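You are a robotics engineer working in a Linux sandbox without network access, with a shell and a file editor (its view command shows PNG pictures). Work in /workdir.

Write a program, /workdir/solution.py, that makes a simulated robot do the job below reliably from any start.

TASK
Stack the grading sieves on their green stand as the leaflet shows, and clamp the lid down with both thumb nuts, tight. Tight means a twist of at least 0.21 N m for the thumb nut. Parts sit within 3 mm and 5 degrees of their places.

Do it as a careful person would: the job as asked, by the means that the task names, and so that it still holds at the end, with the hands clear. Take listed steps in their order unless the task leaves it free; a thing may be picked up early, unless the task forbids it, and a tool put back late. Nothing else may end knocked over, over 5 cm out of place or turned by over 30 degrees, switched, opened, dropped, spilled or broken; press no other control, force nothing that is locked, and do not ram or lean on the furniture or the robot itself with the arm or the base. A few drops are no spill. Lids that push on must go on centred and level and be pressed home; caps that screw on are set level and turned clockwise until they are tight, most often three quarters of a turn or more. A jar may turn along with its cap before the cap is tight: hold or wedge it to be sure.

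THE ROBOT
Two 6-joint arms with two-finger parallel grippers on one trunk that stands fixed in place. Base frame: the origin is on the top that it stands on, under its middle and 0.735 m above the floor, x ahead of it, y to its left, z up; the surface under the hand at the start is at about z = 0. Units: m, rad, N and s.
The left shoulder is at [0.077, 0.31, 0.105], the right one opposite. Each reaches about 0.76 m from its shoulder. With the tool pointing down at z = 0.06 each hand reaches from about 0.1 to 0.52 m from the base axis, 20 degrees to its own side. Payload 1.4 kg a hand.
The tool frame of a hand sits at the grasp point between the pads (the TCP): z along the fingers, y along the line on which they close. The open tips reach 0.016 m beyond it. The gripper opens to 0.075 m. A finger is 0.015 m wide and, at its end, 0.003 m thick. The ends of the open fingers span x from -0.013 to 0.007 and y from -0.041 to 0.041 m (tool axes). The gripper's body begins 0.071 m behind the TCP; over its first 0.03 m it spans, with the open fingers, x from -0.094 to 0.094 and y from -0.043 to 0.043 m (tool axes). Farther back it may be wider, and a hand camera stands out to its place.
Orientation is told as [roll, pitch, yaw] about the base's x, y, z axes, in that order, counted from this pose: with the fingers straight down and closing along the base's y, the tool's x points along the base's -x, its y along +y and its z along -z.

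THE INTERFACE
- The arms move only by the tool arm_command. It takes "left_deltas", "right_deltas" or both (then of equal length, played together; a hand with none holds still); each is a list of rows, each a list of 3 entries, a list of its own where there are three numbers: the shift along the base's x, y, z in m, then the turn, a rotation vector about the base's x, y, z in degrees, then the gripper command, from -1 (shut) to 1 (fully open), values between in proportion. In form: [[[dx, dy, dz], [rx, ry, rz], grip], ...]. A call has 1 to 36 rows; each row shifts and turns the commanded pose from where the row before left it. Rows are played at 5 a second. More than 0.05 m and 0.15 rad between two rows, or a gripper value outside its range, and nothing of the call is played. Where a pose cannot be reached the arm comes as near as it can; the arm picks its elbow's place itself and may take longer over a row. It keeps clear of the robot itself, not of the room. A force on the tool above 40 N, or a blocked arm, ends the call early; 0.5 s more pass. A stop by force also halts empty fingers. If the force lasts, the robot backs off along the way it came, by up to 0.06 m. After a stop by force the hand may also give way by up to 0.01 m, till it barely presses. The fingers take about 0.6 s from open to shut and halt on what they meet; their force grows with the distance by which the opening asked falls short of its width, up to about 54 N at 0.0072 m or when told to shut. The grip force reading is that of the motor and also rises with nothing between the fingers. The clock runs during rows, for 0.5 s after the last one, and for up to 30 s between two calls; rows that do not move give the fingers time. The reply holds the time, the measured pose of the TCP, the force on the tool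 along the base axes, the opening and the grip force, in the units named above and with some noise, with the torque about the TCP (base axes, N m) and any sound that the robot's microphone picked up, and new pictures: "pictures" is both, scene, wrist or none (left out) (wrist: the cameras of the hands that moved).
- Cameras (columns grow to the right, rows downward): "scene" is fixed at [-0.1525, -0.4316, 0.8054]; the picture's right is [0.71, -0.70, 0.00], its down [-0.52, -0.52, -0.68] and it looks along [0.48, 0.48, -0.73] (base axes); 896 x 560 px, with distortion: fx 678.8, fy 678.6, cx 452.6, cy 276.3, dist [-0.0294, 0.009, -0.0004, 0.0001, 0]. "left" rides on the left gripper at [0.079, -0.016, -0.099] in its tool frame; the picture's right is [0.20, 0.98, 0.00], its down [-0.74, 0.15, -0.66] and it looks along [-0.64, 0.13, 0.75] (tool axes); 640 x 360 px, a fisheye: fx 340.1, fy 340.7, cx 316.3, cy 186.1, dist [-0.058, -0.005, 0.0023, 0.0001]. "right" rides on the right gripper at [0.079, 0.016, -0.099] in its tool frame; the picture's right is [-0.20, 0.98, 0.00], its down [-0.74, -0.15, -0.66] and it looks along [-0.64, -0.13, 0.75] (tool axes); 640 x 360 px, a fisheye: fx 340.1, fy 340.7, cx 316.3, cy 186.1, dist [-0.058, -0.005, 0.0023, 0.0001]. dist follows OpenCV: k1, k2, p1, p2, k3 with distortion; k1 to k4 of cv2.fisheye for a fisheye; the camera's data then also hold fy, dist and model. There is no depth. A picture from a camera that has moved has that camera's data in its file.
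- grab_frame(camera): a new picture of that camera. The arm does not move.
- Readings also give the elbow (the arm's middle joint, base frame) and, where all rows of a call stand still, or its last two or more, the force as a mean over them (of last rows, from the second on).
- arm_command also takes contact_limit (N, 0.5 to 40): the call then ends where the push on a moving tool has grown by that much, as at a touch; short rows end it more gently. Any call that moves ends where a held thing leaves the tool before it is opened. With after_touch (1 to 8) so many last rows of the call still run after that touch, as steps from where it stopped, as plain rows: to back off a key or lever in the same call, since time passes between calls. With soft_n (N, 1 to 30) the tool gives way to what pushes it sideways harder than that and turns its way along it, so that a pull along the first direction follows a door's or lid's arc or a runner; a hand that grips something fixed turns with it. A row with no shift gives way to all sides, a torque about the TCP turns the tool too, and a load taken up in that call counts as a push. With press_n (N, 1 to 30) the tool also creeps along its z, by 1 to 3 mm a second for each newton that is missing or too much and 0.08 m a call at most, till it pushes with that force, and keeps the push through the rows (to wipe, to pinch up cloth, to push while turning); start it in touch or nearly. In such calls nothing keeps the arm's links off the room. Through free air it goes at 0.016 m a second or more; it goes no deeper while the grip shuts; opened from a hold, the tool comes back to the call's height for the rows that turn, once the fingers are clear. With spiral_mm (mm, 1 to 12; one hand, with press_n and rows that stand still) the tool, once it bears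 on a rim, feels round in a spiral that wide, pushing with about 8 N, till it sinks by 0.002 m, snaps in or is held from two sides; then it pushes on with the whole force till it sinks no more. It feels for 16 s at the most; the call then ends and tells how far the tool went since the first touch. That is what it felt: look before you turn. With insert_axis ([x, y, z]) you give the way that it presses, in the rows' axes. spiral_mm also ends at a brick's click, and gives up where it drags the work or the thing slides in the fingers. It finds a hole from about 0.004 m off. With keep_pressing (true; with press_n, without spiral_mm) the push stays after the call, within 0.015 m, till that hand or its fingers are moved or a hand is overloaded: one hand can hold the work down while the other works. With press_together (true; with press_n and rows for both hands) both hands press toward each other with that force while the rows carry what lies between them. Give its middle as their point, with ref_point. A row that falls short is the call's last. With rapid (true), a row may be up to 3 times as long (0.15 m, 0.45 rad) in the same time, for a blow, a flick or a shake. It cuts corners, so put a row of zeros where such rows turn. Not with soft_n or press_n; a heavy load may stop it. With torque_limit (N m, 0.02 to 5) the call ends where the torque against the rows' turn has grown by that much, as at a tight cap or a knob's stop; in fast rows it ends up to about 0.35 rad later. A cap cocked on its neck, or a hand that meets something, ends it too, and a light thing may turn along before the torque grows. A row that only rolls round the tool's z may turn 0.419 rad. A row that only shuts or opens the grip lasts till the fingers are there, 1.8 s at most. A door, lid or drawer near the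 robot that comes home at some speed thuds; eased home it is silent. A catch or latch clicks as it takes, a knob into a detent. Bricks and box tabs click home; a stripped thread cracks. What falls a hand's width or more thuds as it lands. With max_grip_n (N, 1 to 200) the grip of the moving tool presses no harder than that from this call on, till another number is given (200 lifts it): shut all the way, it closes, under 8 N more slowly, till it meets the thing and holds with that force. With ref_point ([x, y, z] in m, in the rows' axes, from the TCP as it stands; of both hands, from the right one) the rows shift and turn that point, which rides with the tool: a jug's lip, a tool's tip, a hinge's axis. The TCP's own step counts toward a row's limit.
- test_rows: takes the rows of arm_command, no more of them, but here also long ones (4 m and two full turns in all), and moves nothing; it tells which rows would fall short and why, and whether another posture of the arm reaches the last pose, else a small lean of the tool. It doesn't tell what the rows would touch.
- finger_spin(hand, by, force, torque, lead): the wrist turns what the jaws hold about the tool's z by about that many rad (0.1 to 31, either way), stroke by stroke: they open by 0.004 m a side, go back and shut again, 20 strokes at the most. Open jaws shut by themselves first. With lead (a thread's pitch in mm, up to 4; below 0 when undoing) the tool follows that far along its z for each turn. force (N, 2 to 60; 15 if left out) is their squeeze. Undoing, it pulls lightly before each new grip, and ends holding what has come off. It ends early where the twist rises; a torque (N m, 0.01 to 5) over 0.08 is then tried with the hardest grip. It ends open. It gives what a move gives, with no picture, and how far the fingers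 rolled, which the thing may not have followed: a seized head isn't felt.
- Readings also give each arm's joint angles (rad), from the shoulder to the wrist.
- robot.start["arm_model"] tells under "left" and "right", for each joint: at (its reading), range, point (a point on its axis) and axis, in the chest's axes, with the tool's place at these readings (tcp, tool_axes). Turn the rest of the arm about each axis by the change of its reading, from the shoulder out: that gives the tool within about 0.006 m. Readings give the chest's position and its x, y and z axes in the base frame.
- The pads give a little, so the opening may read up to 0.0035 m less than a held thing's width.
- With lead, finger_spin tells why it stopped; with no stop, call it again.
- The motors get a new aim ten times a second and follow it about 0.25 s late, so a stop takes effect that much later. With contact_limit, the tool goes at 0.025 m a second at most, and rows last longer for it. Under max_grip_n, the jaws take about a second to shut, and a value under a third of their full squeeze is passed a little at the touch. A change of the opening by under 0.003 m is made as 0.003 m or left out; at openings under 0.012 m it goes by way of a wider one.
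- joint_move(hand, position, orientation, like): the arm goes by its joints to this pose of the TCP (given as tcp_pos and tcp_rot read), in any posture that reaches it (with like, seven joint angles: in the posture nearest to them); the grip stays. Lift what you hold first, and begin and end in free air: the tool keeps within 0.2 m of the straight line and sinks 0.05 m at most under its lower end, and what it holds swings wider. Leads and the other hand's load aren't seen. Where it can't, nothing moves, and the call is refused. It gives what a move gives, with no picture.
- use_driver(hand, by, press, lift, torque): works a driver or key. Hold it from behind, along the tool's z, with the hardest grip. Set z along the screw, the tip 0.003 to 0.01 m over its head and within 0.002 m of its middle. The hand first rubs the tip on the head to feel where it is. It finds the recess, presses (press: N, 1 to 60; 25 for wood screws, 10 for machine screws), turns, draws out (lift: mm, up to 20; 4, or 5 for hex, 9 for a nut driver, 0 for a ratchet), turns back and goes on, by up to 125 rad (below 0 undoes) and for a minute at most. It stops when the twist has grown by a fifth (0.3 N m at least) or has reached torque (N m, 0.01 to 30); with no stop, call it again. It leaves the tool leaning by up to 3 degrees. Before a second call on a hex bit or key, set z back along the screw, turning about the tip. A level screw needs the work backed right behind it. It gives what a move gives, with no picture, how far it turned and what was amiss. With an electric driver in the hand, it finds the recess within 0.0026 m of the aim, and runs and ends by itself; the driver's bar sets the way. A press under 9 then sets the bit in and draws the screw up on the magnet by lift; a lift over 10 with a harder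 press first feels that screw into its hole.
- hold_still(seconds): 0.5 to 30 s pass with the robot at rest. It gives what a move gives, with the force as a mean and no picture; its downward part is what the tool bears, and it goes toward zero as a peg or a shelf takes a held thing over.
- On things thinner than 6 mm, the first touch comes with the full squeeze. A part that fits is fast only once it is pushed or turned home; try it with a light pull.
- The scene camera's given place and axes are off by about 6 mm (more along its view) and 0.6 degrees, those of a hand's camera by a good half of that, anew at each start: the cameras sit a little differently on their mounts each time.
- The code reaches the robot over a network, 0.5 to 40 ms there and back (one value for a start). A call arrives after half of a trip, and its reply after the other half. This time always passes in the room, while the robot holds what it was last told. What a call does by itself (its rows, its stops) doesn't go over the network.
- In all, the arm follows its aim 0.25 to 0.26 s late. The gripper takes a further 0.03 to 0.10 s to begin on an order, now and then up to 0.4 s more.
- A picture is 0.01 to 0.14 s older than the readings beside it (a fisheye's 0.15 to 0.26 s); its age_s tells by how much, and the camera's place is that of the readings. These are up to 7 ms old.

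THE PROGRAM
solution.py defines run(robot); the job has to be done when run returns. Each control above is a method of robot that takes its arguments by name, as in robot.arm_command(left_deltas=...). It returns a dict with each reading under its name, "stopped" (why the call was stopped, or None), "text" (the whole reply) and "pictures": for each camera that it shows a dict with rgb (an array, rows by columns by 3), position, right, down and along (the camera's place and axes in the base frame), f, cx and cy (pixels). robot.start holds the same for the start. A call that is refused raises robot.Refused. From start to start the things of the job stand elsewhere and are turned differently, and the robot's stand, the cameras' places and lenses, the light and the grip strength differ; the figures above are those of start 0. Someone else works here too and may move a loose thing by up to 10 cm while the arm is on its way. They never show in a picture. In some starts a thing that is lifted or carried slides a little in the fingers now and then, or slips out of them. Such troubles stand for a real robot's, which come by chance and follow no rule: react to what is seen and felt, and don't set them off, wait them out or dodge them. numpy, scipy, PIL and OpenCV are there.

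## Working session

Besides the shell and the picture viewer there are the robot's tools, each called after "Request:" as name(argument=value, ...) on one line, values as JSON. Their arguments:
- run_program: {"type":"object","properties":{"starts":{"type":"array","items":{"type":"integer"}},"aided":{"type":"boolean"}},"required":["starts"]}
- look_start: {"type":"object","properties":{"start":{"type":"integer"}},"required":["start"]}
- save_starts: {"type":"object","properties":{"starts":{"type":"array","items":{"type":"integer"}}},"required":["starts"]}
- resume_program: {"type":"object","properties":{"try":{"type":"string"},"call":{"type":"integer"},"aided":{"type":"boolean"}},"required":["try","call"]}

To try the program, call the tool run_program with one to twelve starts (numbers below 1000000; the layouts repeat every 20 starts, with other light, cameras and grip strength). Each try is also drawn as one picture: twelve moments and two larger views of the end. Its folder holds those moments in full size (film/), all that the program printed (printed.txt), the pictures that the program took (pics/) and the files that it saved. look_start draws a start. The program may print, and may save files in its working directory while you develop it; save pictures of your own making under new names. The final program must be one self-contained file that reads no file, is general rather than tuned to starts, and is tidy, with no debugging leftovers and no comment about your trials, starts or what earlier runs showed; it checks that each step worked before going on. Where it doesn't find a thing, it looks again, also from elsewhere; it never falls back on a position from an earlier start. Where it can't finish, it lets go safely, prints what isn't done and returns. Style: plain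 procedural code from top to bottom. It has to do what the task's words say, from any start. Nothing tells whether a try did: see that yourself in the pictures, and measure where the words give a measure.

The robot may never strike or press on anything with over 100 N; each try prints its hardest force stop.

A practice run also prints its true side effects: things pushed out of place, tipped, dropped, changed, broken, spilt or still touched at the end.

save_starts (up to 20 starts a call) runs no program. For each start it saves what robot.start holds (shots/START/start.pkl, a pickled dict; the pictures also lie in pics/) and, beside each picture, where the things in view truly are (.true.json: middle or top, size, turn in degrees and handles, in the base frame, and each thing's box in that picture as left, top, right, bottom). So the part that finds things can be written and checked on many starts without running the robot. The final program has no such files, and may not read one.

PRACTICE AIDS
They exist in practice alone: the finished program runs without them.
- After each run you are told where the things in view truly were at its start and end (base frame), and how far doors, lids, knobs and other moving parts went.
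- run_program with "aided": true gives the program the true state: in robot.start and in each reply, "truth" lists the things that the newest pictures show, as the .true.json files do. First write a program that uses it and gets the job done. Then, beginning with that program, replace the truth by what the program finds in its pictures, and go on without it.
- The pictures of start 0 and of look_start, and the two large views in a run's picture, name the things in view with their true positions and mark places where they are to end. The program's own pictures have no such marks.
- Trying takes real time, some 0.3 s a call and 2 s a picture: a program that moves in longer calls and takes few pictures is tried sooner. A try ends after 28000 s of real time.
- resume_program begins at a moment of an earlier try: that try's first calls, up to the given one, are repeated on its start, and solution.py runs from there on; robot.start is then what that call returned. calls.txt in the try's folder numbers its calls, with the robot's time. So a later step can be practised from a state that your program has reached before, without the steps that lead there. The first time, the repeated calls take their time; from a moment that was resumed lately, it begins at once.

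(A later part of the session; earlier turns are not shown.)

```bash
cd /workdir; cat dev/p1_head.py dev/p3_motion.py dev/dbg.py
```

```text
"""Stacks the herb grader (pan, fine, medium, coarse sieve, lid) and clamps it with both thumb nuts.

The motors' readings are some degrees and millimetres off the hands' true poses. Every wrist picture is therefore
fitted with a model of the work place, and what that reveals is used to correct the next moves.
Units are m, rad, N and s unless a name or text says degrees. A pose is a pair (position, rotation matrix).
"""
from itertools import groupby, product

import cv2
import numpy as np
from scipy.linalg import block_diag
from scipy.ndimage import gaussian_filter1d, maximum_filter, maximum_filter1d
from scipy.spatial.transform import Rotation

UP = np.array([0.0, 0.0, 1.0])
DOWN_POSE = np.diag([-1.0, 1.0, -1.0])
SIDE = {"left": 1.0, "right": -1.0}
Q_LOW = np.array([-2.58, -1.536, 0.035, -1.536, -1.536, -2.059])
Q_HIGH = np.array([2.58, 2.059, 3.054, 1.536, 1.536, 2.059])

# Sizes of the parts; heights are above the table.
BOARD_HALF, BOARD_TOP, STAND_AHEAD = (0.15, 0.3995), 0.009, 0.04
PLATE_HALF, PLATE_LOW, PLATE_TOP, PLATE_ROUND = (0.0612, 0.0888), 0.012, 0.0262, 0.002
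SEAT_INNER, SEAT_OUTER, SEAT_FLOOR, SEAT_TOP = 0.0474, 0.0539, 0.027, 0.033
ROD_OFFSET, ROD_RADIUS, THREAD_RADIUS, ROD_TOP = 0.0701, 0.0038, 0.0038, 0.1935
RIM_RADIUS, WALL_RADIUS, MOUTH_RADIUS, SIEVE_HEIGHT, SIEVE_PITCH = 0.0504, 0.049, 0.0471, 0.042, 0.034
SHOULDER, BAND_LOW, BAND_HIGH, BEAD_LOW, BEAD = 0.0077, 0.014, 0.0365, 0.0408, 0.0018
LID_DISC, BAR_LOW, BAR_TOP, KNOB_TOP, KNOB_ROUND = 0.0106, 0.0107, 0.0167, 0.0404, 0.002
DISC_RADIUS, BAR_HALF, HOLE_RADIUS, KNOB_RADIUS = 0.0503, (0.0828, 0.0106), 0.0049, 0.0127
NUT_RADIUS, NUT_HEIGHT, HUB_RADIUS, HUB_HEIGHT, BORE_RADIUS = 0.0144, 0.0177, 0.0081, 0.0067, 0.0039
LEAFLET_HALF, LEAFLET_TOP, LEAFLET_LEAN = 0.21, 0.265, 0.095
ORDER = ("pan", "fine", "medium", "coarse")
ROUND_PARTS = ORDER + ("round part",)
NUTS = ("first nut", "second nut")
TWIST = 0.34  # N m, beyond the joints' friction
THREAD_START, PITCH, NUT_MIDDLE = 0.187, 0.00125, (HUB_HEIGHT + NUT_HEIGHT) / 2

state = {}
world = {}
chance = np.random.default_rng(0)


class Mishap(Exception):
    """Something that went wrong in a step."""


# ---------------------------------------------------------------- geometry and the arm

def unit(v):
    return v / (np.linalg.norm(v, axis=-1, keepdims=True) + 1e-12)


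def rot(v):
    return cv2.Rodrigues(np.asarray(v, float).reshape(3, 1))[0]


def rotvec(R):
    return Rotation.from_matrix(R).as_rotvec()


def rx(a):
    c, s = np.cos(a), np.sin(a)
    return np.array([[1, 0, 0], [0, c, -s], [0, s, c]])


def ry(a):
    c, s = np.cos(a), np.sin(a)
    return np.array([[c, 0, s], [0, 1, 0], [-s, 0, c]])


def rz(a):
    c, s = np.cos(a), np.sin(a)
    return np.array([[c, -s, 0], [s, c, 0], [0, 0, 1]])


def at_height(p, z):
    return np.array([p[0], p[1], z])


def compose(a, b):
    return a[0] + a[1] @ b[0], a[1] @ b[1]


def invert(a):
    return -a[1].T @ a[0], a[1].T


def shifted(pose, v):
    return pose[0] + v, pose[1]


def nudged(pose, x):
    """The pose shifted by x[:3] and turned about its own origin by x[3:6]."""
    return pose[0] + x[:3], rot(x[3:6]) @ pose[1]


def difference(a, b):
    """The nudge that takes pose b to pose a."""
    return np.r_[a[0] - b[0], rotvec(a[1] @ b[1].T)]


def tilt_of(R):
    """Degrees between a part's axis and the vertical."""
    return np.degrees(np.arccos(np.clip(R[2, 2], -1, 1)))


def yaw_of(R):
    return np.degrees(np.arctan2(R[1, 0], R[0, 0]))


def turn_onto(a, b):
    """The shortest rotation from one direction to another."""
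    return rot(unit(np.cross(a, b)) * np.arccos(np.clip(a @ b, -1, 1)))


def tool_rot(yaw, lean=0.0, roll=0.0):
    """Tool axes for degrees of yaw, of lean about the closing line (fingertips ahead) and of roll to the side."""
    return rz(np.radians(yaw)) @ ry(-np.radians(lean)) @ rx(np.radians(roll)) @ DOWN_POSE


def arm_foot(hand):
    return np.array([0.06, 0.3 * SIDE[hand], 0.0])


def bearing(hand, p):
    """Degrees at which the point lies as seen from the arm's foot."""
    d = p[:2] - arm_foot(hand)[:2]
    return np.degrees(np.arctan2(d[1], d[0]))


def arm_chain(hand, q):
    """A point on each joint's axis, the axes, and the tool's pose."""
    R = rz(q[0])
    across = R[:, 1]
    shoulder = arm_foot(hand) + R @ [0.02, 0, 0.105]
    R = R @ ry(q[1])
    elbow = shoulder + R @ [0, 0, 0.264]
    R = R @ ry(q[2] - np.pi / 2)
    bend = elbow + R @ [0.245, 0, 0.06]
    R = R @ ry(q[3] - np.pi / 2)
    wrist = bend + R @ [0, 0, -0.074]
    R2 = R @ rx(q[4]) @ rz(q[5])
    points = np.array([arm_foot(hand), shoulder, elbow, bend, wrist, wrist])
    axes = np.array([UP, across, across, across, R[:, 0], R2[:, 2]])
    return points, axes, (wrist + R2 @ [-0.044, 0, -0.1663], R2 @ DOWN_POSE)


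def tool_pose(hand, q):
    return arm_chain(hand, q)[2]


def joints_for(hand, pose):
    """Joint angles for the pose; a pose beyond the stretched arm gives angles outside the joints' ranges."""
    p, R = pose
    wrist = p - R @ [0.044, 0, 0.1663] - arm_foot(hand)
    q0 = np.arctan2(wrist[1], wrist[0])
    M = rz(-q0) @ R @ DOWN_POSE
    pitch = np.arctan2(M[0, 2], M[2, 2])
    r = np.hypot(wrist[0], wrist[1]) + 0.074 * np.sin(pitch) - 0.02
    h = wrist[2] + 0.074 * np.cos(pitch) - 0.105
    upper, fore = 0.264, np.hypot(0.245, 0.06)
    c = (r * r + h * h - upper ** 2 - fore ** 2) / (2 * upper * fore)
    bend = np.arccos(np.clip(c, -1, 1))
    q1 = np.arctan2(r, h) - np.arctan2(fore * np.sin(bend), upper + fore * np.cos(bend))
    q2 = bend + np.arctan2(0.06, 0.245) if c < 0.97 else -1.0
    return np.array([q0, q1, q2, pitch + np.pi - q1 - q2, -np.arcsin(np.clip(M[1, 2], -1, 1)),
                     np.arctan2(M[1, 0], M[1, 1])])


def joint_room(q):
    return float(min((q - Q_LOW).min(), (Q_HIGH - q).min()))


def read_pose(hand):
    a = state["reading"][hand + "_tcp_rot"]
    return np.array(state["reading"][hand + "_tcp_pos"], float), rz(a[2]) @ ry(a[1]) @ rx(a[0]) @ DOWN_POSE


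def opening(hand):
    return max(state["reading"][hand + "_opening"], 0.0)


# ---------------------------------------------------------------- how far a hand is off its readings

def error_basis(hand, pose):
    """Joint angles, and how errors in the joints, the tool and the base would show at this read pose."""
    q = joints_for(hand, pose)
    points, axes, _ = arm_chain(hand, np.clip(q, Q_LOW, Q_HIGH))
    joints = np.vstack([np.cross(axes, pose[0] - points).T, axes.T])
    tool = np.kron(np.diag([0.004, 0.05]), pose[1])
    base = np.diag([0.008, 0.008, 0.003, 0.008, 0.008, 0.012])
    return q, joints, np.hstack([joints * 0.012, tool, base]), state["looks"]


def error_kernel(a, b):
    dq = a[0] - b[0]
    K = a[2] @ b[2].T + (a[1] * (0.012 ** 2 * np.exp(-0.5 * (dq / 0.7) ** 2))) @ b[1].T
    local = np.exp(-0.5 * (dq @ dq) / 0.4 ** 2) + 0.4 * np.exp(-abs(a[3] - b[3]) / 3.0)
    return K + np.diag([0.0012 ** 2] * 3 + [0.004 ** 2] * 3) * local


def note_error(hand, basis, L, y):
    """Adds what a picture told of the hand's error e, in the form y = L e + noise of size one."""
    seen = state["errors"][hand] = state["errors"][hand][-23:] + [(basis, L, y)]
    K = np.block([[La @ error_kernel(a, b) @ Lb.T for b, Lb, _ in seen] for a, La, _ in seen])
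    inverse = np.linalg.inv(K + np.eye(len(K)))
    state["solved"][hand] = inverse, inverse @ np.concatenate([s[2] for s in seen])
    state["offset"][hand] = compose(invert(true_pose(hand)), read_pose(hand))


def hand_error(hand, pose):
    """Mean and covariance of the nudge from this read pose to the true one (a Gaussian process)."""
    a = error_basis(hand, pose)
    if not state["errors"][hand]:
        return np.zeros(6), error_kernel(a, a)
    inverse, weights = state["solved"][hand]
    k = np.hstack([error_kernel(a, b) @ L.T for b, L, _ in state["errors"][hand]])
    return k @ weights, error_kernel(a, a) - k @ inverse @ k.T


def true_pose(hand):
    pose = read_pose(hand)
    return nudged(pose, hand_error(hand, pose)[0])


def as_read(hand, pose):
    """What the motors read when the tool truly has this pose."""
    guess = pose
    for _ in range(2):
        guess = nudged(pose, -hand_error(hand, guess)[0])
    return guess


# ---------------------------------------------------------------- clearance

def hand_balls(hand, gap, held):
    """Balls (x, y, z, radius in the tool's frame) that fill the gripper, its camera and what it holds."""
    finger = np.array([[4, 2, 12, 3], [2, 3, 4, 5], [-6, 2, 2, 4], [2, 4, -8, 6], [-14, 3, -9, 5], [0, 7, -22, 8], [-13, 6, -22, 8],
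                       [-27, 4, -22, 7], [-2, 11, -38, 10], [-20, 10, -38, 10], [-40, 7, -38, 9], [-4, 13, -55, 12],
                       [-29, 13, -55, 12], [-54, 12, -54, 13], [-74, 12, -63, 14], [-85, 12, -74, 13]]) * 1e-3
    finger = finger + [0, gap / 2, 0, 0]
    side = -SIDE[hand]
    body = [[x, y, -76, 13] for x in (-82, -56, -30, -4) for y in (-32, -11, 11, 32)]
    body += [[-44, 0, z, 32] for z in (-105, -135, -166)] + [[-80, 0, -105, 20]]
    body += [[86, 17 * side, -107, 20], [62, 13 * side, -112, 10], [42, 10 * side, -116, 10], [22, 7 * side, -120, 10], [2, 4 * side, -124, 10]]
    balls = [finger, finger * [1, -1, 1, 1], np.array(body) * 1e-3]
    if held:
        own = thing_balls(held[0])
        balls.append(np.c_[held[1][0] + own[:, :3] @ held[1][1].T, own[:, 3]])
    return np.vstack(balls)


def thing_balls(name):
    a = np.linspace(0, 2 * np.pi, 20, endpoint=False)
    ring = np.c_[np.cos(a), np.sin(a), 0 * a, 0 * a]
    if name in ORDER:
        return np.vstack([ring * (RIM_RADIUS - 0.008) + [0, 0, z, 0.008] for z in (0.008, 0.021, 0.034)])
    if name == "lid":
        bar = [[x * k, 0, 0.014, 0.011] for x in (0.058, 0.073) for k in (1, -1)]
        return np.vstack([ring * (RIM_RADIUS - 0.006) + [0, 0, 0.006, 0.006], bar, [[0, 0, 0.029, 0.014]]])
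    return ring[::2] * 0.008 + [0, 0, 0.01, 0.008]


def arm_balls(hand, q):
    points, axes, _ = arm_chain(hand, q)
    forearm = np.linspace(points[2] + 0.03 * UP, points[3], 6)
    upper = np.linspace(points[1], points[2], 6)
    motor = points[4] + np.outer([0.01, 0.05], axes[4])
    return np.c_[np.vstack([forearm, upper, motor]), [0.045] * 12 + [0.038] * 2]


def cylinder_gap(P, centre, radius, top):
    side, above = np.hypot(P[:, 0] - centre[0], P[:, 1] - centre[1]) - radius, P[:, 2] - top
    return np.hypot(np.maximum(side, 0), np.maximum(above, 0)) + np.minimum(np.maximum(side, above), 0)


def box_gap(P, pose, half, top):
    local = (P - pose[0]) @ pose[1]
    d = np.c_[np.abs(local[:, :2]) - half, local[:, 2] - top]
    return np.linalg.norm(np.maximum(d, 0), axis=1) + np.minimum(d.max(1), 0)


def leaflet_gap(P):
    slope = ry(np.arctan2(LEAFLET_LEAN, LEAFLET_TOP))
    return box_gap(P, compose(world["leaflet"], (slope[:, 0] * 0.1, slope)), (0.1, LEAFLET_HALF), np.hypot(LEAFLET_LEAN, LEAFLET_TOP))


def gaps(balls, skip=()):
    """How far each ball is from the nearest thing in the room, leaving out those named."""
    P = balls[:, :3]
    found = [P[:, 2], np.hypot(P[:, 0], P[:, 1]) - 0.07, leaflet_gap(P), box_gap(P, world["board"], BOARD_HALF, BOARD_TOP),
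             box_gap(P, world["stand"], PLATE_HALF, SEAT_TOP)]
    found += [cylinder_gap(P, rod_foot(k), ROD_RADIUS, ROD_TOP) for k in (1, -1) if k not in skip]
    for name, pose in world["things"].items():
        if name in skip:
            continue
        if name in ORDER:
            found.append(cylinder_gap(P, pose[0], RIM_RADIUS, pose[0][2] + SIEVE_HEIGHT))
        elif name == "lid":
            found += [cylinder_gap(P, pose[0], RIM_RADIUS, pose[0][2] + LID_DISC), box_gap(P, pose, BAR_HALF, BAR_TOP),
                      cylinder_gap(P, pose[0], KNOB_RADIUS, pose[0][2] + KNOB_TOP)]
        else:
            found.append(np.linalg.norm(P - pose[0] - pose[1][:, 2] * 0.011, axis=1) - 0.016)
    return np.min(found, 0) - balls[:, 3]


def placed(balls, pose):
    return np.c_[pose[0] + balls[:, :3] @ pose[1].T, balls[:, 3]]


def clearance(hand, poses, gap, held=None):
    """For each true pose of the tool, how far the arm and its load stay from everything, also from things not yet found."""
    own = hand_balls(hand, gap, held)
    balls = np.array([np.vstack([placed(own, pose), arm_balls(hand, joints_for(hand, pose))]) for pose in poses])
    room = gaps(balls.reshape(-1, 4)).reshape(len(poses), -1).min(1)
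    room = np.minimum(room, (balls[:, :len(own), 2] - own[:, 3]).min(1) - 0.04)
    other = "right" if hand == "left" else "left"
    pose = read_pose(other)
    rest = np.vstack([placed(hand_balls(other, 0.075, state["held"][other])[10::4], pose), arm_balls(other, joints_for(other, pose))])
    apart = np.linalg.norm(balls[:, ::3, None, :3] - rest[:, :3], axis=3) - balls[:, ::3, None, 3] - rest[:, 3]
    return np.minimum(room, apart.min((1, 2)) - 0.02)


# ---------------------------------------------------------------- moving

def call(name, **arguments):
    try:
        reply = getattr(state["robot"], name)(**arguments)
    except state["robot"].Refused as refusal:
        raise Mishap(f"the robot refused {name}: {refusal}") from None
    state["reading"].update({key: value for key, value in reply.items() if key.startswith(("left_", "right_"))})
    return reply


def come_to_rest(hand):
    for _ in range(6):
        before = read_pose(hand)
        call("hold_still", seconds=0.5)
        moved = difference(read_pose(hand), before)
        if np.linalg.norm(moved[:3]) < 0.0006 and np.linalg.norm(moved[3:]) < 0.003:
            return


def still_picture(hand):
    """A wrist picture that fits the readings, although it is older than they are."""
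    come_to_rest(hand)
    return call("grab_frame", camera=hand)["pictures"][hand]


def play(hand, steps, rest=0, rapid=False):
    """Sends rows, then so many still rows. A step is a read pose to go to, or a gap for the fingers."""
    rows = []
    for step in list(steps) + [None] * rest:
        pose = step if isinstance(step, tuple) else state["aim"][hand]
        if np.isscalar(step):
            state["grip"][hand] = float(np.clip(step / 0.0375 - 1, -1, 1))
        move = difference(pose, state["aim"][hand])
        parts = int(max(np.linalg.norm(move[:3]) / 0.045, np.linalg.norm(move[3:]) / (0.42 if rapid else 0.14))) + 1
        rows += [[(move[:3] / parts).tolist(), np.degrees(move[3:] / parts).tolist(), state["grip"][hand]]] * parts
        state["aim"][hand] = pose
    for i in range(0, len(rows), 36):
        reply = call("arm_command", **{hand + "_deltas": rows[i:i + 36]}, rapid=rapid)
        if reply["stopped"]:
            state["aim"][hand] = read_pose(hand)
            raise Mishap(f"the {hand} arm was stopped ({reply['stopped']})")


def eased(n):
    """So many shares of a way, closer together at its ends."""
    t = np.arange(1, n + 1) / n
    return t - 0.4 * np.sin(2 * np.pi * t) / (2 * np.pi)


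def straight(a, b, step=0.012, turn=0.07):
    d = difference(b, a)
    n = int(max(np.linalg.norm(d[:3]) / step, np.linalg.norm(d[3:]) / turn)) + 1
    return [nudged(a, d * (i + 1) / n) for i in range(n)]


def slide(hand, pose, step=0.012):
    """Moves in a straight line to a true pose."""
    play(hand, straight(state["aim"][hand], as_read(hand, pose), step))


def settle(hand, pose, within=0.0008, tries=5):
    """Corrects what friction leaves of the way to a true pose. Returns the distance that remains."""
    goal = as_read(hand, pose)
    for i in range(tries + 1):
        miss = difference(goal, read_pose(hand))
        if i == tries or (np.linalg.norm(miss[:3]) < within and np.linalg.norm(miss[3:]) < 8 * within):
            return np.linalg.norm(miss[:3])
        aim = nudged(state["aim"][hand], 0.8 * miss)
        lead = difference(aim, goal)
        lead *= min(1, 0.012 / (np.linalg.norm(lead[:3]) + 1e-9), 0.05 / (np.linalg.norm(lead[3:]) + 1e-9))
        play(hand, [nudged(goal, lead)], rest=1)


def joint_path(hand, corners, step=0.03, turn=0.11):
    """Read poses along straight lines in joint space, slower at the corners."""
    poses = []
    for a, b in zip(corners, corners[1:]):
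        fine = [tool_pose(hand, a + (b - a) * t) for t in np.linspace(0, 1, 5)]
        moves = np.array([difference(p, q) for p, q in zip(fine, fine[1:])])
        n = int(4.8 * max(np.linalg.norm(moves[:, :3], axis=1).max() / step, np.linalg.norm(moves[:, 3:], axis=1).max() / turn)) + 1
        poses += [tool_pose(hand, a + (b - a) * s) for s in eased(n)]
    return poses


def find_route(hand, start, goal, gap):
    """Corners of a way in joint space that keeps clear of everything, or None."""
    held = state["held"][hand]
    ends = [tool_pose(hand, q) for q in (start, goal)]
    errors = [hand_error(hand, pose)[0] for pose in ends]
    error = np.mean([np.r_[e[:3], pose[1].T @ e[3:]] for e, pose in zip(errors, ends)], 0)

    def room(qs):
        poses = [tool_pose(hand, q) for q in qs]
        return poses, clearance(hand, [(p + error[:3], R @ rot(error[3:])) for p, R in poses], gap, held)

    end_room = room([start, goal])[1]

    def passable(a, b):
        n = int(np.abs((b - a) * [1, 1, 1, 0.6, 0.5, 0.4]).sum() / 0.04) + 2
        poses, found = room([a + (b - a) * t for t in np.linspace(0, 1, n)])
        wanted = np.min([[0.022] * n] + [[r - 0.003 + 0.15 * np.linalg.norm(p - end[0]) for p, _ in poses] for r, end in zip(end_room, ends)], 0)
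        return (found >= wanted).all()

    if passable(start, goal):
        return [start, goal]
    reached = [[[start]], [[goal]]]
    for i in range(500):
        mine, theirs = reached[i % 2], reached[1 - i % 2]
        way = mine[0] if i < 60 or chance.random() < 0.4 else mine[chance.integers(len(mine))]
        q = way[-1] + (theirs[0][0] - way[-1]) * chance.random() * chance.choice([0, 0.5, 1])
        q = q + chance.normal(size=6) * [0.1, 0.1, 0.1, 0.15, 0.08, 0.15] + np.array([0, -0.45, 0, 0.1, 0, 0]) * chance.random()
        q[2] -= 0.4 * chance.random()
        q = np.clip(q, Q_LOW + 0.03, Q_HIGH - 0.03)
        if room([q])[1][0] < 0.022 or not passable(way[-1], q):
            continue
        mine.append(way + [q])
        for other in [theirs[0]] + sorted(theirs[1:], key=lambda w: np.abs(w[-1] - q).sum())[:2]:
            if passable(q, other[-1]):
                route = mine[-1] + other[::-1]
                return route[::-1] if i % 2 else route
    return None


def travel(hand, pose, gap=None):
    """Goes round all obstacles to a true pose."""
    start = np.clip(joints_for(hand, state["aim"][hand]), Q_LOW, Q_HIGH)
    goal = joints_for(hand, as_read(hand, pose))
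    route = joint_room(goal) > -0.05 and find_route(hand, start, np.clip(goal, Q_LOW + 0.005, Q_HIGH - 0.005), max(opening(hand), gap or 0))
    if not route:
        raise Mishap(f"the {hand} arm has no free way to {np.round(pose[0], 3)}")
    play(hand, [gap] * (gap is not None) + joint_path(hand, route))


def parking_joints(hand):
    return np.array([0.9 * SIDE[hand], -0.45, 1.75, 1.3, 0, 0])


def park(hand):
    """Takes an arm out of the other's way."""
    if np.abs(joints_for(hand, state["aim"][hand]) - parking_joints(hand)).max() > 0.2:
        travel(hand, tool_pose(hand, parking_joints(hand)))


def rise(hand):
    """Lifts the hand straight up over all things and parks it, for which nothing needs to be known."""
    p, R = state["aim"][hand]
    across = rz(np.radians(bearing(hand, p)))[:, 1]
    heights = np.linspace(p[2], max(p[2], 0.26), 7)
    play(hand, [(at_height(p, z), rot(-across * 4.4 * max(z - max(p[2], 0.13), 0)) @ R) for z in heights])
    play(hand, joint_path(hand, [joints_for(hand, state["aim"][hand]), parking_joints(hand)]))


def begin(robot):
    state.update(robot=robot, reading=dict(robot.start), looks=0, errors={hand: [] for hand in SIDE}, solved={},
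                 held={hand: None for hand in SIDE}, grip={hand: 1.0 for hand in SIDE}, mount={},
                 offset={hand: (np.zeros(3), np.eye(3)) for hand in SIDE}, hints={}, sweeps={}, mishaps=0)
    state["aim"] = {hand: read_pose(hand) for hand in SIDE}
    world.clear()
    world.update(things={}, stack=[], rods={})


import pickle, copy, traceback, time
np.set_printoptions(precision=4, suppress=True, linewidth=200)
LOG = []
_call, _look = call, look
def call(name, **kw):
    r = _call(name, **kw)
    state['ncall'] = state.get('ncall', 0) + (name != 'grab_frame')
    if r.get('truth'): state['truth'] = {**state.get('truth', {}), **{t['name'] + ('' if t['name'] != 'thumb nut' else str(i)): t for i, t in enumerate(r['truth'])}}; state['truth_now'] = r['truth']
    if r.get('pictures'): state['pic'] = r['pictures']
    if r.get('stopped'): print('   STOP', name, r['stopped'])
    for l in r.get('text', '').split('\n'):
        if 'sound' in l or 'hear' in l: print('   SOUND', state['ncall'], l)
    if 't' in r: state['t'] = r['t']
    state['reply'] = r
    return r
def snapshot():
    return copy.deepcopy(({k: v for k, v in state.items() if k not in ('robot', 'reading', 'pic', 'reply', 'truth', 'truth_now', 'scene')}, {k: v for k, v in state['reading'].items() if k.startswith(('left_', 'right_'))}, world))
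def overlay(cam, pose, edges, solids=(), scale=1.5):
    im = cv2.resize(((cam['rgb'][..., ::-1] / 255.) ** .75 * 255).astype(np.uint8), None, fx=scale, fy=scale, interpolation=cv2.INTER_CUBIC)
    for e in edges.values():
        for u in project(cam, pose, edge_places(pose[0], e)[~hidden(pose[0], edge_places(pose[0], e), solids)]):
            if np.abs(u).max() < 3000: cv2.circle(im, tuple(np.round(((u + .5) * scale - .5) * 16).astype(int)), 10, (0, 255, 0), -1, cv2.LINE_AA, 4)
    return im
def look(hand, free=None, picture=None, **kw):
    picture = picture or still_picture(hand)
    snap = snapshot(); before = true_pose(hand)
    fit = _look(hand, free, picture, **kw)
    n = len(LOG)
    LOG.append(dict(hand=hand, free=free, kw=kw, pic={**picture, 'rgb': None}, snap=snap, truth=state.get('truth_now'), x=fit['x'], poses=fit['poses'], tool=fit['tool'], seen=fit['seen'], ncall=state.get('ncall')))
    d = difference(fit['tool'], before)
    print(f"   look{n} c{state.get('ncall')} {hand[0]} {'ok' if fit['located'] else 'LOST'} d", np.round(d[:3] * 1e3, 1), np.round(np.degrees(d[3:]), 1), 'sd', np.round(np.sqrt(np.diag(fit['cov'])[:3]) * 1e3, 1), ' '.join(f'{k}:{a}/{b:.2f}' for k, (a, b) in fit['seen'].items() if a), *[f"| {k} {np.round(fit['poses'][k][0] * 1e3, 1)} tilt {tilt_of(fit['poses'][k][1]):.1f}" for k in free or {}])
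    cv2.imwrite(f'look{n:03d}.jpg', overlay(fit['cam'], *fit['model'](fit['x'])), [1, 80])
    return fit
def show(hand, tag=''):
    r = state['reading']; p, R = true_pose(hand); d = difference(read_pose(hand), state['aim'][hand])
    print(tag, 'c%s' % state.get('ncall'), 'p', np.round(p * 1e3, 1), 'lag', np.round(d[:3] * 1e3, 1), np.round(np.degrees(d[3:]), 1), 'F', r[hand + '_contact_force'], 'T', r[hand + '_wrist_torque'], 'open', r[hand + '_opening'], r[hand + '_finger_force'])
NAMES = {'catch pan': 'pan', 'fine sieve': 'fine', 'medium sieve': 'medium', 'coarse sieve': 'coarse', 'clamp lid': 'lid'}
def world_from_truth(truth):
    n = 0
    for t in truth:
        c, a = np.array(t['centre']), np.radians(t['yaw'])
        if t['name'] in NAMES: world['things'][NAMES[t['name']]] = (at_height(c, t['foot_top_z'][0]), rz(a))
        elif t['name'] == 'thumb nut': world['things'][f'nut{n}'] = (at_height(c, t['foot_top_z'][0]), np.eye(3)); n += 1
        elif t['name'] == 'sieve leaflet': world['leaflet'] = (at_height(c, 0) - [.0965, 0, 0], rz(a + np.pi / 2))
        else: world['stand' if 'stand' in t['name'] else 'board'] = (at_height(c, 0), rz(a + np.pi / 2))
def tell(*names):
    r = call('grab_frame', camera='scene')
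    for t in r.get('truth', []):
        if any(n in t['name'] for n in names): print('   TRUE', t['name'], t['centre'], 'yaw', t['yaw'], 'tilt', t['tilt'], t['foot_top_z'])
def save():
    pickle.dump(LOG, open('log.pkl', 'wb')); pickle.dump(snapshot(), open('end.pkl', 'wb'))

def resume(robot, path):
    s, r, w = pickle.load(open(path, 'rb'))
    begin(robot); state.update(s); state['reading'].update(r); state['reading'].update({k: v for k, v in robot.start.items() if k.startswith(('left_', 'right_'))}); world.update(w)
def note(*a):
    def f(v):
        if isinstance(v, dict): return '{' + ', '.join(f'{k}: {f(x)}' for k, x in v.items()) + '}'
        if isinstance(v, tuple) and len(v) == 2 and np.shape(v[1]) == (3, 3): return f"{np.round(v[0] * 1e3, 1)}" + f(v[1])
        if np.shape(v) == (3, 3): return f"<yaw {yaw_of(v * np.sign(v[2, 2])):.0f} tilt {tilt_of(v):.0f}>"
        return f'{v:.2f}' if isinstance(v, float) else str(v)
    print('  ', *map(f, a))
#RUNTIME
import builtins
TRACE = open('trace.txt', 'w')
def print(*a, **k):
    builtins.print(*a, file=TRACE, flush=True)
    if a and str(a[0]).startswith(('Trying', 'Not done', 'The grader', 'Traceback', '!')): builtins.print(f"c{state.get('ncall')}", *a)
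def traced(fn, after=False):
    def g(*a, **k):
        if not after: print('>>', fn.__name__, f"c{state.get('ncall')} t{state.get('t')}", *[x for x in a if isinstance(x, (str, int))])
        r = fn(*a, **k)
        if after: show(a[0], '     ' + fn.__name__)
        return r
    return g
for _n in ('find', 'pick', 'insert', 'put_down', 'stack', 'start_nut', 'run_down', 'tighten', 'recover', 'study_nut', 'look_at'): globals()[_n] = traced(globals()[_n])
for _n in ('lower',): globals()[_n] = traced(globals()[_n], True)
_steer = steer
def steer(*a):
    r = _steer(*a); state.setdefault('steps', []).append('%.1f/%.1f/%.1f' % (r[0] * 1e3, r[1] * 1e3, sag_of(a[0]) * 1e3)); return r
_lower = lower
def lower(*a):
    state['steps'] = []
    r = _lower(*a); print('        h/miss/sag', *state['steps']); return r
_run = run
def run(robot):
    t = time.time()
    try: _run(robot)
    except Exception: print(traceback.format_exc())
    print('! calls', state.get('ncall'), 'looks', len(LOG), 'real %.0f s' % (time.time() - t))
    save()
```

```bash
cd /workdir; cat dev/p2_vision.py
```

```text
# ---------------------------------------------------------------- cameras

def camera(picture):
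    """Lens, given pose and the features of a picture: log red/blue, log green/red and log brightness."""
    logs = np.log(cv2.GaussianBlur(picture["rgb"].astype(np.float32), (0, 0), 0.8) + 12)
    axes = np.array([picture["right"], picture["down"], picture["along"]], float).T
    return {"pose": (np.array(picture["position"], float), axes), "rgb": picture["rgb"],
            "f": np.array([picture["f"], picture.get("fy", picture["f"])]), "c": np.array([picture["cx"], picture["cy"]]),
            "dist": np.array(picture.get("dist", np.zeros(5)), float), "fisheye": picture.get("model") == "fisheye",
            "features": np.dstack([logs[..., 0] - logs[..., 2], logs[..., 1] - logs[..., 0], logs.mean(2)])}


def stretch(cam, t):
    k = cam["dist"]
    if cam["fisheye"]:
        return 1 + t * (k[0] + t * (k[1] + t * (k[2] + t * k[3])))
    return 1 + t * (k[0] + t * (k[1] + t * k[4]))


def project(cam, pose, P):
    X = (np.asarray(P, float) - pose[0]) @ pose[1]
    r = np.hypot(X[..., 0], X[..., 1]) + 1e-12
    a = np.arctan2(r, X[..., 2])
    a = a if cam["fisheye"] else np.tan(np.minimum(a, 1.3))
    return X[..., :2] * (a * stretch(cam, np.minimum(a * a, 2.0)) / r)[..., None] * cam["f"] + cam["c"]


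def rays(cam, pose, pixels):
    xy = (np.asarray(pixels, float) - cam["c"]) / cam["f"]
    a = r = np.linalg.norm(xy, axis=-1) + 1e-12
    for _ in range(8):
        a = r / stretch(cam, np.minimum(a * a, 2.0))
    a = a if cam["fisheye"] else np.arctan(a)
    return np.concatenate([xy * (np.sin(a) / r)[..., None], np.cos(a)[..., None]], -1) @ pose[1].T


def on_level(cam, pose, pixels, z):
    d = rays(cam, pose, pixels)
    return pose[0] + d * ((z - pose[0][2]) / np.minimum(d[..., 2], -1e-3))[..., None]


def sample(image, pixels, outside=0):
    g = np.asarray(pixels, np.float32)
    flat = g if g.ndim == 3 else g[None]
    values = cv2.remap(image, flat[..., 0], flat[..., 1], cv2.INTER_LINEAR, borderValue=(outside,) * 3)
    return values if g.ndim == 3 else values[0]


# ---------------------------------------------------------------- edge models
# An edge is an array with a row for each point: place (3), tangent (3), outward direction (3), the change of the
# features on going outward (3; zeros for any change), and the radius by which the edge is rounded (1).

ANY, LIGHTER, DARKER = (0, 0, 0), (0, 0, 1), (0, 0, -1)
OFF_WOOD, OFF_GREEN, OFF_STEEL, OFF_BRASS = (-1, 0, 0), (0.3, -0.8, 0.1), (1, 0, 0), (-0.7, 0, 0.2)
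OFF_BAND = {"fine": (0.7, -0.3, 0), "medium": (-0.6, 0, 0), "coarse": (-0.3, 0.6, 0)}


def edge(P, T, out, change, rounding=0.0):
    rows = np.empty((len(P), 13))
    rows[:, :3], rows[:, 3:6], rows[:, 6:9], rows[:, 9:12], rows[:, 12] = P, T, out, change, rounding
    return rows


def line_edge(a, b, n, out, change, rounding=0.0):
    a, b = np.asarray(a, float), np.asarray(b, float)
    return edge(a + (b - a) * ((np.arange(n) + 0.5) / n)[:, None], unit(b - a), out, change, rounding)


def ring_edge(pose, height, radius, n, change, arc=(0, np.pi), rounding=0.0, out=(1, 0)):
    """An arc, given by its middle and half its angle; out is the outward direction's radial and upward part."""
    a = arc[0] + arc[1] * ((2 * np.arange(n) + 1) / n - 1)
    c, s, (x, y, z) = np.cos(a)[:, None], np.sin(a)[:, None], pose[1].T
    radial = c * x + s * y
    return edge(pose[0] + z * height + (radius - rounding * out[0]) * radial, c * y - s * x, out[0] * radial + out[1] * z, change, rounding)


def in_sight(eye, pose, radius):
    """The arcs of a cylinder that face the eye and that face away from it."""
    d = pose[1].T @ (eye - pose[0])
    a, half = np.arctan2(d[1], d[0]), np.arccos(min(radius / (np.hypot(d[0], d[1]) + 1e-9), 0.9))
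    return (a, half - 0.12), (a + np.pi, np.pi - half)


def flank_edges(eye, pose, low, high, radius, n, change):
    """Both sides of a cylinder's outline."""
    z = pose[1][:, 2]
    out = unit(np.cross(z, pose[0] - eye))
    return np.vstack([line_edge(pose[0] + z * low, pose[0] + z * high, n, s * out, change, radius) for s in (1, -1)])


def slab_edges(eye, pose, half, low, high, spacing, change, rounding=0.0):
    """The outline of a flat box as seen from above."""
    edges = []
    for k in range(4):
        out, along = (pose[1] @ rz(k * np.pi / 2)).T[:2]
        middle = pose[0] + out * (half[k % 2] - rounding)
        middle = middle + pose[1][:, 2] * (low + rounding if (eye - middle) @ out > 0 else high - rounding)
        reach = along * (half[1 - k % 2] - 2 * rounding - 0.001)
        edges.append(line_edge(middle - reach, middle + reach, int(2 * half[1 - k % 2] / spacing + 0.37), out, change, rounding))
    return np.vstack(edges)


def finger_edges(gap):
    """The fingers' outlines in the tool's frame."""
    corners = np.array([[8.2, 1.7, 11], [8.2, 6.1, -13.8], [8.3, 21.1, -50], [-10.8, -1.0, 3.3], [-63.9, 2.4, -54.8]]) * 1e-3
    edges = []
    for s in (1, -1):
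        P = (corners + [0, gap / 2, 0]) * [1, s, 1]
        edges += [line_edge(P[0], P[1], 12, [0, s, 0], LIGHTER), line_edge(P[1], P[2], 24, [0, s, 0], LIGHTER),
                  line_edge(P[3], P[4], 24, [0, -s, 0], LIGHTER)]
    return np.vstack(edges)


def finger_mask(cam, mount, gap):
    """The pixels that the gripper covers."""
    mask = np.zeros(cam["rgb"].shape[:2], np.uint8)
    tip = [[8, 0, 16], [8, 3, 16], [0, 0, 16], [8, 6, -14], [8, 0, -14], [-26, 0, -14], [-24, 5, -14]]
    root = [[8, 6, -14], [8, 0, -14], [-26, 0, -14], [8, 22, -50], [8, 23, -64], [8, 2, -64], [-70, 2, -60], [-70, 23, -64]]
    hulls = [(np.array(h) * 1e-3 + [0, gap / 2, 0]) * [1, s, 1] for h in (tip, root) for s in (1, -1)]
    hulls.append(np.array([[0.008, y, z] for y in np.linspace(-0.05, 0.05, 5) for z in (-0.064, -0.085)]))
    for P in hulls:
        cv2.fillConvexPoly(mask, cv2.convexHull(np.round(project(cam, mount, P)).astype(np.int32)), 1)
    return np.maximum(cv2.dilate(mask, np.ones((7, 7))), lens_mask(cam))


def lens_mask(cam):
    """The dark corners of a fisheye picture."""
    v, u = np.indices(cam["rgb"].shape[:2])
    return (cam["fisheye"] & (np.hypot(u - cam["c"][0], v - cam["c"][1]) > 0.97 * cam["f"][0])).astype(np.uint8)


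def hidden(eye, P, solids):
    """Which points lie behind one of the solids: (pose, a cylinder's radius or a box's half sizes, low, high)."""
    behind = np.zeros(len(P), bool)
    end = 1 - 0.002 / np.linalg.norm(P - eye, axis=1)
    for pose, size, low, high in solids:
        e, d = (eye - pose[0]) @ pose[1], (P - eye) @ pose[1] + 1e-12
        if np.isscalar(size):
            a, b = (d[:, :2] ** 2).sum(1), d[:, :2] @ e[:2]
            root = np.sqrt(np.maximum(b * b - a * (e[:2] @ e[:2] - size ** 2), 0))
            spans = [((-b - root) / a, (-b + root) / a)]
        else:
            spans = [((-size[i] - e[i]) / d[:, i], (size[i] - e[i]) / d[:, i]) for i in (0, 1)]
        spans = np.sort(spans + [((low - e[2]) / d[:, 2], (high - e[2]) / d[:, 2])], axis=1)
        behind |= np.maximum(spans[:, 0].max(0), 0) < np.minimum(spans[:, 1].min(0), end)
    return behind


# ---------------------------------------------------------------- fitting models to a picture

def edge_places(eye, rows):
    across = unit(np.cross(rows[:, 3:6], rows[:, :3] - eye))
    return rows[:, :3] + across * (rows[:, 12] * np.sign((across * rows[:, 6:9]).sum(1)))[:, None]


def thinned(pixels):
    """Picks points so that they lie some pixels apart."""
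    run = np.cumsum(np.linalg.norm(np.diff(pixels, axis=0, prepend=pixels[:1]), axis=1)) // 2.5
    return np.diff(run, prepend=-1) > 0


def edge_peaks(cam, mask, pixels, normals, change, reach):
    """Across each model point: the offsets searched, how much each looks like its edge, and the exact offsets."""
    steps = np.arange(-reach - 1, reach + 1.01, 0.5)
    grid = pixels[:, None] + steps[None, :, None] * normals[:, None]
    along = (normals[:, ::-1] * [1, -1])[:, None]
    profile = sum(sample(cam["features"], grid + a * along) for a in (-1.3, 0, 1.3)) / 3
    slope = profile[:, 4:] - profile[:, :-4]
    steps, grid = steps[2:-2], grid[:, 2:-2]
    strength = np.where(change.any(1)[:, None], (slope * change[:, None]).sum(2), np.linalg.norm(slope * [1, 1, 0.7], axis=2))
    before, here, after = strength[:, :-2], strength[:, 1:-1], strength[:, 2:]
    found = (here > before) & (here >= after) & (here > 0.04) & (sample(mask, grid, 1)[:, 1:-1] == 0)
    exact = steps[1:-1] + np.where(found, 0.25 * (before - after) / np.minimum(before - 2 * here + after, -1e-9), 0)
    return steps[1:-1], found * np.minimum(here / 0.14, 1), exact


def coarse_search(steps, peaks, J, offset, cov, precision, reach):
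    """The step of the parameters that puts most model points on edges, by random search that narrows down."""
    best, rows = np.zeros(J.shape[1]), np.arange(len(J))
    for blur in np.geomspace(max(reach / 6, 1.5), 1.2, 6):
        near = gaussian_filter1d(maximum_filter1d(peaks, int(2 * blur) | 1, axis=1), 1.4 * blur, axis=1)
        near[:, [0, -1]] = 0
        X = chance.multivariate_normal(best, cov, 1200)
        X[0] = best
        index = np.clip(np.round((X @ J.T - steps[0]) * 2).astype(int), 0, len(steps) - 1)
        score = near[rows, index].sum(1) - (((X + offset) @ precision) * (X + offset)).sum(1)
        top = X[np.argsort(-score)[:40]]
        best, cov = top[:12].mean(0), 1.3 * np.cov(top.T).reshape(cov.shape)
    return best


def fit_edges(cam, model, mean, cov, mask, start=None, spread=None):
    """Finds x for which model(x) = (camera pose, {name: edge}, solids) lies on the picture's edges.

    mean and cov tell what is known beforehand; the search begins at start and covers spread.
    Returns x, its covariance, the picture's own evidence (normal equations about x), and for each name the
    number of points in view and the share of them that lie on an edge.
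    """
    x, precision = np.array(mean if start is None else start, float), np.linalg.inv(cov)
    spread = cov if spread is None else spread
    size = np.array(mask.shape[::-1])
    mask = cv2.copyMakeBorder(mask[3:-3, 3:-3], 3, 3, 3, 3, cv2.BORDER_CONSTANT, value=1)

    def pixels_at(x):
        pose, edges, _ = model(x)
        return project(cam, pose, edge_places(pose[0], np.vstack(list(edges.values()))))

    for share in (1.0, 0.1, 0.0, 0.0):
        pose, edges, solids = model(x)
        rows = np.vstack(list(edges.values()))
        names = np.concatenate([[name] * len(e) for name, e in edges.items()])
        P = edge_places(pose[0], rows)
        u = project(cam, pose, P)
        normals = unit(project(cam, pose, P + 1e-4 * rows[:, 3:6]) - u)[:, ::-1] * [1, -1]
        normals *= np.sign(((project(cam, pose, P + 1e-4 * rows[:, 6:9]) - u) * normals).sum(1))[:, None]
        J = np.stack([((pixels_at(x + 1e-6 * e) - u) * normals).sum(1) / 1e-6 for e in np.eye(len(x))], 1)
        keep = (u > 2).all(1) & (u < size - 3).all(1) & ((P - pose[0]) @ pose[1][:, 2] > 0) & (np.abs(J).max(1) < 3e4)
        keep &= ~hidden(pose[0], P, solids) & thinned(u)
        if share == 0:
            keep &= sample(mask, u, 1) == 0
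        if keep.sum() < 8:
            return {"x": x, "cov": cov, "A": 0 * cov, "b": 0 * x, "quality": 0.0, "seen": {name: (0, 0.0) for name in edges}}
        u, normals, J, rows, names = u[keep], normals[keep], J[keep], rows[keep], names[keep]
        reach = int(np.clip(3 * np.percentile(np.sqrt(share * ((J @ spread) * J).sum(1)), 90), 5, 70))
        steps, peaks, exact = edge_peaks(cam, mask, u, normals, rows[:, 9:12], reach)
        step = coarse_search(steps, peaks, J, x - mean, share * spread, precision, reach) if reach > 5 else 0 * x
        for width in (2.5, 2, 1.5, 1.2, 1, 1):
            misses = exact - (J @ step)[:, None]
            pick = np.arange(len(u)), (peaks * np.exp(-0.5 * (misses / (1.3 * width)) ** 2)).argmax(1)
            miss = misses[pick]
            weight = 0.7 * peaks[pick] / (1 + (miss / width) ** 2) ** 2
            A, b = (J * weight[:, None]).T @ J, (J * weight[:, None]).T @ miss
            last = np.linalg.solve(A + precision, b - precision @ (x + step - mean))
            step = step + last
        x = x + step
    hit = (peaks[pick] > 0) & (np.abs(miss) < 1.5)
    seen = {name: (int((names == name).sum()), float(hit[names == name].sum() / max((names == name).sum(), 1))) for name in edges}
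    quality = float((peaks[pick] * np.exp(-0.5 * miss ** 2)).mean())
    return {"x": x, "cov": np.linalg.inv(A + precision), "A": A, "b": b - A @ last, "quality": quality, "seen": seen}


def agreement(fit, names):
    """The number of these edges' points that were confirmed, and their share of those in view."""
    hits = sum(fit["seen"][name][0] * fit["seen"][name][1] for name in names)
    return hits, hits / max(sum(fit["seen"][name][0] for name in names), 1)


def best_fit(names, *arguments, start, spread):
    """Fits as fit_edges does, and searches again more widely while the named edges agree badly."""
    fits = []
    for scale in (1, 0.4, 3, 6):
        fits.append(fit_edges(*arguments, start=start, spread=spread * scale))
        if agreement(fits[-1], names)[1] > 0.75:
            break
    return max(fits, key=lambda fit: agreement(fit, names)[0])


def find_mount(hand, cam):
    """The camera's pose in the tool's frame, from where it sees the open fingers."""
    s = SIDE[hand]
    along, right = unit(np.array([-0.6428, s * 0.1334, 0.7543])), np.array([s * 0.2032, 0.9791, 0])
    right = unit(right - along * (right @ along))
    drawn = np.array([0.079, -s * 0.0165, -0.0987]), np.array([right, np.cross(along, right), along]).T
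    edges = {"fingers": finger_edges(opening(hand))}
    fit = fit_edges(cam, lambda x: (nudged(drawn, x), edges, []), np.zeros(6), np.diag([0.0035 ** 2] * 3 + [0.004 ** 2] * 3), lens_mask(cam))
    return nudged(drawn, fit["x"]), fit["seen"]["fingers"][1]


# ---------------------------------------------------------------- models of the things
# A thing's pose has its origin in the middle of its foot; world["things"] holds those that are not in a hand.

def rod_foot(k, stand=None):
    stand = stand or world["stand"]
    return stand[0] + stand[1][:, 1] * ROD_OFFSET * k


def board_edges(eye, pose):
    return slab_edges(eye, pose, BOARD_HALF, 0, BOARD_TOP, 0.01, OFF_WOOD)


def leaflet_edges(eye, pose):
    corners = [pose[0] + pose[1] @ [LEAFLET_LEAN * up, LEAFLET_HALF * side, LEAFLET_TOP * up] for up, side in ((0, 1), (0, -1), (1, -1), (1, 1))]
    return np.vstack([line_edge(a, b, 30, unit(a + b - corners[0] - corners[2]), DARKER) for a, b in zip(corners, corners[1:] + corners[:1])])


def stand_edges(eye, pose):
    edges = {"plate": slab_edges(eye, pose, PLATE_HALF, PLATE_LOW, PLATE_TOP, 0.005, OFF_GREEN, PLATE_ROUND)}
    near, far = in_sight(eye, pose, SEAT_OUTER)
    edges["seat"] = np.vstack([ring_edge(pose, SEAT_TOP, SEAT_OUTER, 20, DARKER, near),
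                               ring_edge(pose, SEAT_TOP, SEAT_INNER, 20, LIGHTER, (far[0], 1.1))])
    rods = [(rod_foot(k, pose), pose[1]) for k in (1, -1)]
    edges["rods"] = np.vstack([flank_edges(eye, rod, 0.04, 0.165, ROD_RADIUS, 20, ANY) for rod in rods])
    edges["tips"] = np.vstack([flank_edges(eye, rod, 0.165, ROD_TOP - 0.002, THREAD_RADIUS, 12, ANY) for rod in rods])
    return edges


def sieve_edges(eye, name, pose):
    near, far = in_sight(eye, pose, RIM_RADIUS)
    band = OFF_BAND.get(name, ANY)
    edges = [flank_edges(eye, pose, BAND_LOW, BAND_HIGH, RIM_RADIUS, 6, band)]
    if name in OFF_BAND:
        edges += [ring_edge(pose, z, RIM_RADIUS, 24, band, near, out=(0, s)) for z, s in ((BAND_LOW, -1), (BAND_HIGH, 1))]
    if name not in world["stack"][1:]:
        edges.append(ring_edge(pose, SHOULDER, RIM_RADIUS, 12 if name in OFF_BAND else 24, ANY, near))
    if name not in world["stack"][:-1]:
        edges += [ring_edge(pose, SIEVE_HEIGHT - BEAD, RIM_RADIUS, 44, ANY, far, BEAD),
                  ring_edge(pose, BEAD_LOW, RIM_RADIUS, 20, OFF_STEEL, near),
                  ring_edge(pose, SIEVE_HEIGHT - BEAD, MOUTH_RADIUS, 20, ANY, near, BEAD, (-1, 0))]
    return np.vstack(edges)


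def lid_edges(eye, pose):
    near, far = in_sight(eye, pose, RIM_RADIUS)
    holes = [ring_edge(shifted(pose, pose[1][:, 0] * ROD_OFFSET * k), BAR_TOP, HOLE_RADIUS, 14, ANY) for k in (1, -1)]
    discs = [ring_edge(pose, LID_DISC, DISC_RADIUS, 30, ANY, (k * np.pi / 2, 1.2)) for k in (1, -1)]
    bar = slab_edges(eye, pose, BAR_HALF, BAR_TOP, BAR_TOP, 0.003, ANY)
    facing = ((eye - bar[:, :3]) * bar[:, 6:9]).sum(1) > 0
    beyond = np.abs((bar[:, :3] - pose[0]) @ pose[1][:, 0]) > RIM_RADIUS
    lower = bar[beyond] - np.r_[pose[1][:, 2] * (BAR_TOP - BAR_LOW), np.zeros(10)]
    far = in_sight(eye, pose, KNOB_RADIUS)[1]
    return np.vstack(holes + discs + [bar[facing | beyond], lower[facing[beyond]],
                                      ring_edge(pose, KNOB_TOP - KNOB_ROUND, KNOB_RADIUS, 12, LIGHTER, far, KNOB_ROUND),
                                      flank_edges(eye, pose, KNOB_TOP - 0.014, KNOB_TOP - 0.002, KNOB_RADIUS, 4, LIGHTER)])


def drum_edges(eye, pose, low, high, radius, n, change):
    """The outline of a cylinder: the arc of its lower end, that of its upper end, and its flanks."""
    arcs = in_sight(eye, pose, radius)
    level = pose[1][:, 2] @ (eye - pose[0])
    return [ring_edge(pose, low, radius, n, change, arcs[int(level < low)]), ring_edge(pose, high, radius, n, change, arcs[int(level > high)]),
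            flank_edges(eye, pose, low, high, radius, n // 6, change)]


def nut_edges(eye, pose):
    from_above = pose[1][:, 2] @ (eye - pose[0]) > NUT_HEIGHT / 2
    hub = drum_edges(eye, pose, 0, HUB_HEIGHT, HUB_RADIUS, 14, OFF_BRASS)
    return np.vstack(drum_edges(eye, pose, HUB_HEIGHT, NUT_HEIGHT, NUT_RADIUS, 24, OFF_BRASS) + hub[:1]
                     + [ring_edge(pose, NUT_HEIGHT if from_above else 0, BORE_RADIUS, 10, ANY)])


def edges_of(eye, name, pose):
    if name == "stand":
        return stand_edges(eye, pose)
    if name in ROUND_PARTS:
        return {name: sieve_edges(eye, name, pose)}
    return {name: {"board": board_edges, "leaflet": leaflet_edges, "lid": lid_edges}.get(name, nut_edges)(eye, pose)}


def solids_of(name, pose):
    """Cylinders and boxes that a thing fills."""
    if name in ("board", "leaflet"):
        return []
    if name == "stand":
        return [(pose, np.subtract(PLATE_HALF, 0.002), PLATE_LOW, PLATE_TOP - 0.002)]
    if name in ROUND_PARTS:
        return [(pose, RIM_RADIUS - 0.003, SHOULDER, SIEVE_HEIGHT - 0.004)]
    if name == "lid":
        return [(pose, RIM_RADIUS - 0.001, 0.008, LID_DISC - 0.001), (pose, np.subtract(BAR_HALF, 0.0005), BAR_LOW + 0.0005, BAR_TOP - 0.0005),
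                (pose, KNOB_RADIUS - 0.001, BAR_TOP + 0.004, KNOB_TOP - 0.001)]
    return [(pose, NUT_RADIUS - 0.0006, HUB_HEIGHT + 0.0004, NUT_HEIGHT - 0.0004), (pose, HUB_RADIUS - 0.0006, 0.0004, HUB_HEIGHT)]


def nudged_thing(name, pose, x):
    """A thing's pose nudged about the height at which it is gripped."""
    height = (SIEVE_HEIGHT if name in ORDER else KNOB_TOP - 0.01 if name == "lid" else 0.012) * UP
    return compose(nudged(compose(pose, (height, np.eye(3))), x), (-height, np.eye(3)))


def look(hand, free=None, picture=None):
    """Takes a wrist picture and learns the hand's true pose from it.

    free gives things, lying or held, whose poses are found too: {name: six spreads of shift and turn}.
    Returns the fit; its "poses" are those things' poses. The caller decides whether to believe them.
    """
    cam = camera(picture or still_picture(hand))
    free, mount, read, held = free or {}, state["mount"][hand], read_pose(hand), state["held"][hand]
    state["looks"] += 1
    error, error_cov = hand_error(hand, read)
    loose = np.ravel(list(free.values()))
    fixed = [name for name in ["board", "stand"] + world["stack"] if name not in free]

    def poses_at(x):
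        tool = nudged(read, x)
        poses = {"board": world["board"], "stand": world["stand"], **world["things"]}
        if held:
            poses[held[0]] = compose(tool, held[1])
        if len(x) > 6:
            nudges = np.zeros(len(loose))
            nudges[loose > 0] = x[6:]
            poses.update({name: nudged_thing(name, poses[name], nudge) for name, nudge in zip(free, nudges.reshape(-1, 6))})
        return compose(tool, mount), poses

    def model(x):
        eye, poses = poses_at(x)
        drawn = fixed + [name for name in free if len(x) > 6 or name in ["board", "stand"] + world["stack"]]
        return (eye, {part: rows for name in drawn for part, rows in edges_of(eye[0], name, poses[name]).items()},
                [solid for name, pose in poses.items() for solid in solids_of(name, pose)])

    marks = ["board", "plate", "seat", "rods"] + world["stack"]
    mask = finger_mask(cam, mount, opening(hand))
    fit = best_fit(marks, cam, model, error, error_cov, mask, start=error, spread=2 * error_cov)
    extra = np.diag(loose[loose > 0] ** 2)
    if free:
        rest = np.zeros(len(extra))
        start, near = (fit["x"], fit["cov"]) if agreement(fit, marks)[1] > 0.5 else (error, error_cov)
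        fit = best_fit(free, cam, model, np.r_[error, rest], block_diag(error_cov, extra), mask,
                       start=np.r_[start, rest], spread=block_diag(near, extra))
    fit["eye"], fit["poses"] = poses_at(fit["x"])
    fit.update(cam=cam, mask=mask, tool=nudged(read, fit["x"]), model=model)
    fit["located"] = any(hits > 20 and share > 0.55 for hits, share in (agreement(fit, marks), agreement(fit, fit["seen"])))
    if fit["located"]:
        A, b, extra = fit["A"], fit["b"], np.linalg.inv(extra)
        gain = A[:6, 6:] @ np.linalg.inv(A[6:, 6:] + extra)
        values, vectors = np.linalg.eigh(A[:6, :6] - gain @ A[6:, :6])
        roots = np.sqrt(np.maximum(values, 1e-3))
        L = (vectors * roots).T
        pull = b[:6] - gain @ (b[6:] - extra @ fit["x"][6:])
        note_error(hand, error_basis(hand, read), L, L @ fit["x"][:6] + vectors.T @ pull / roots)
    return fit
```

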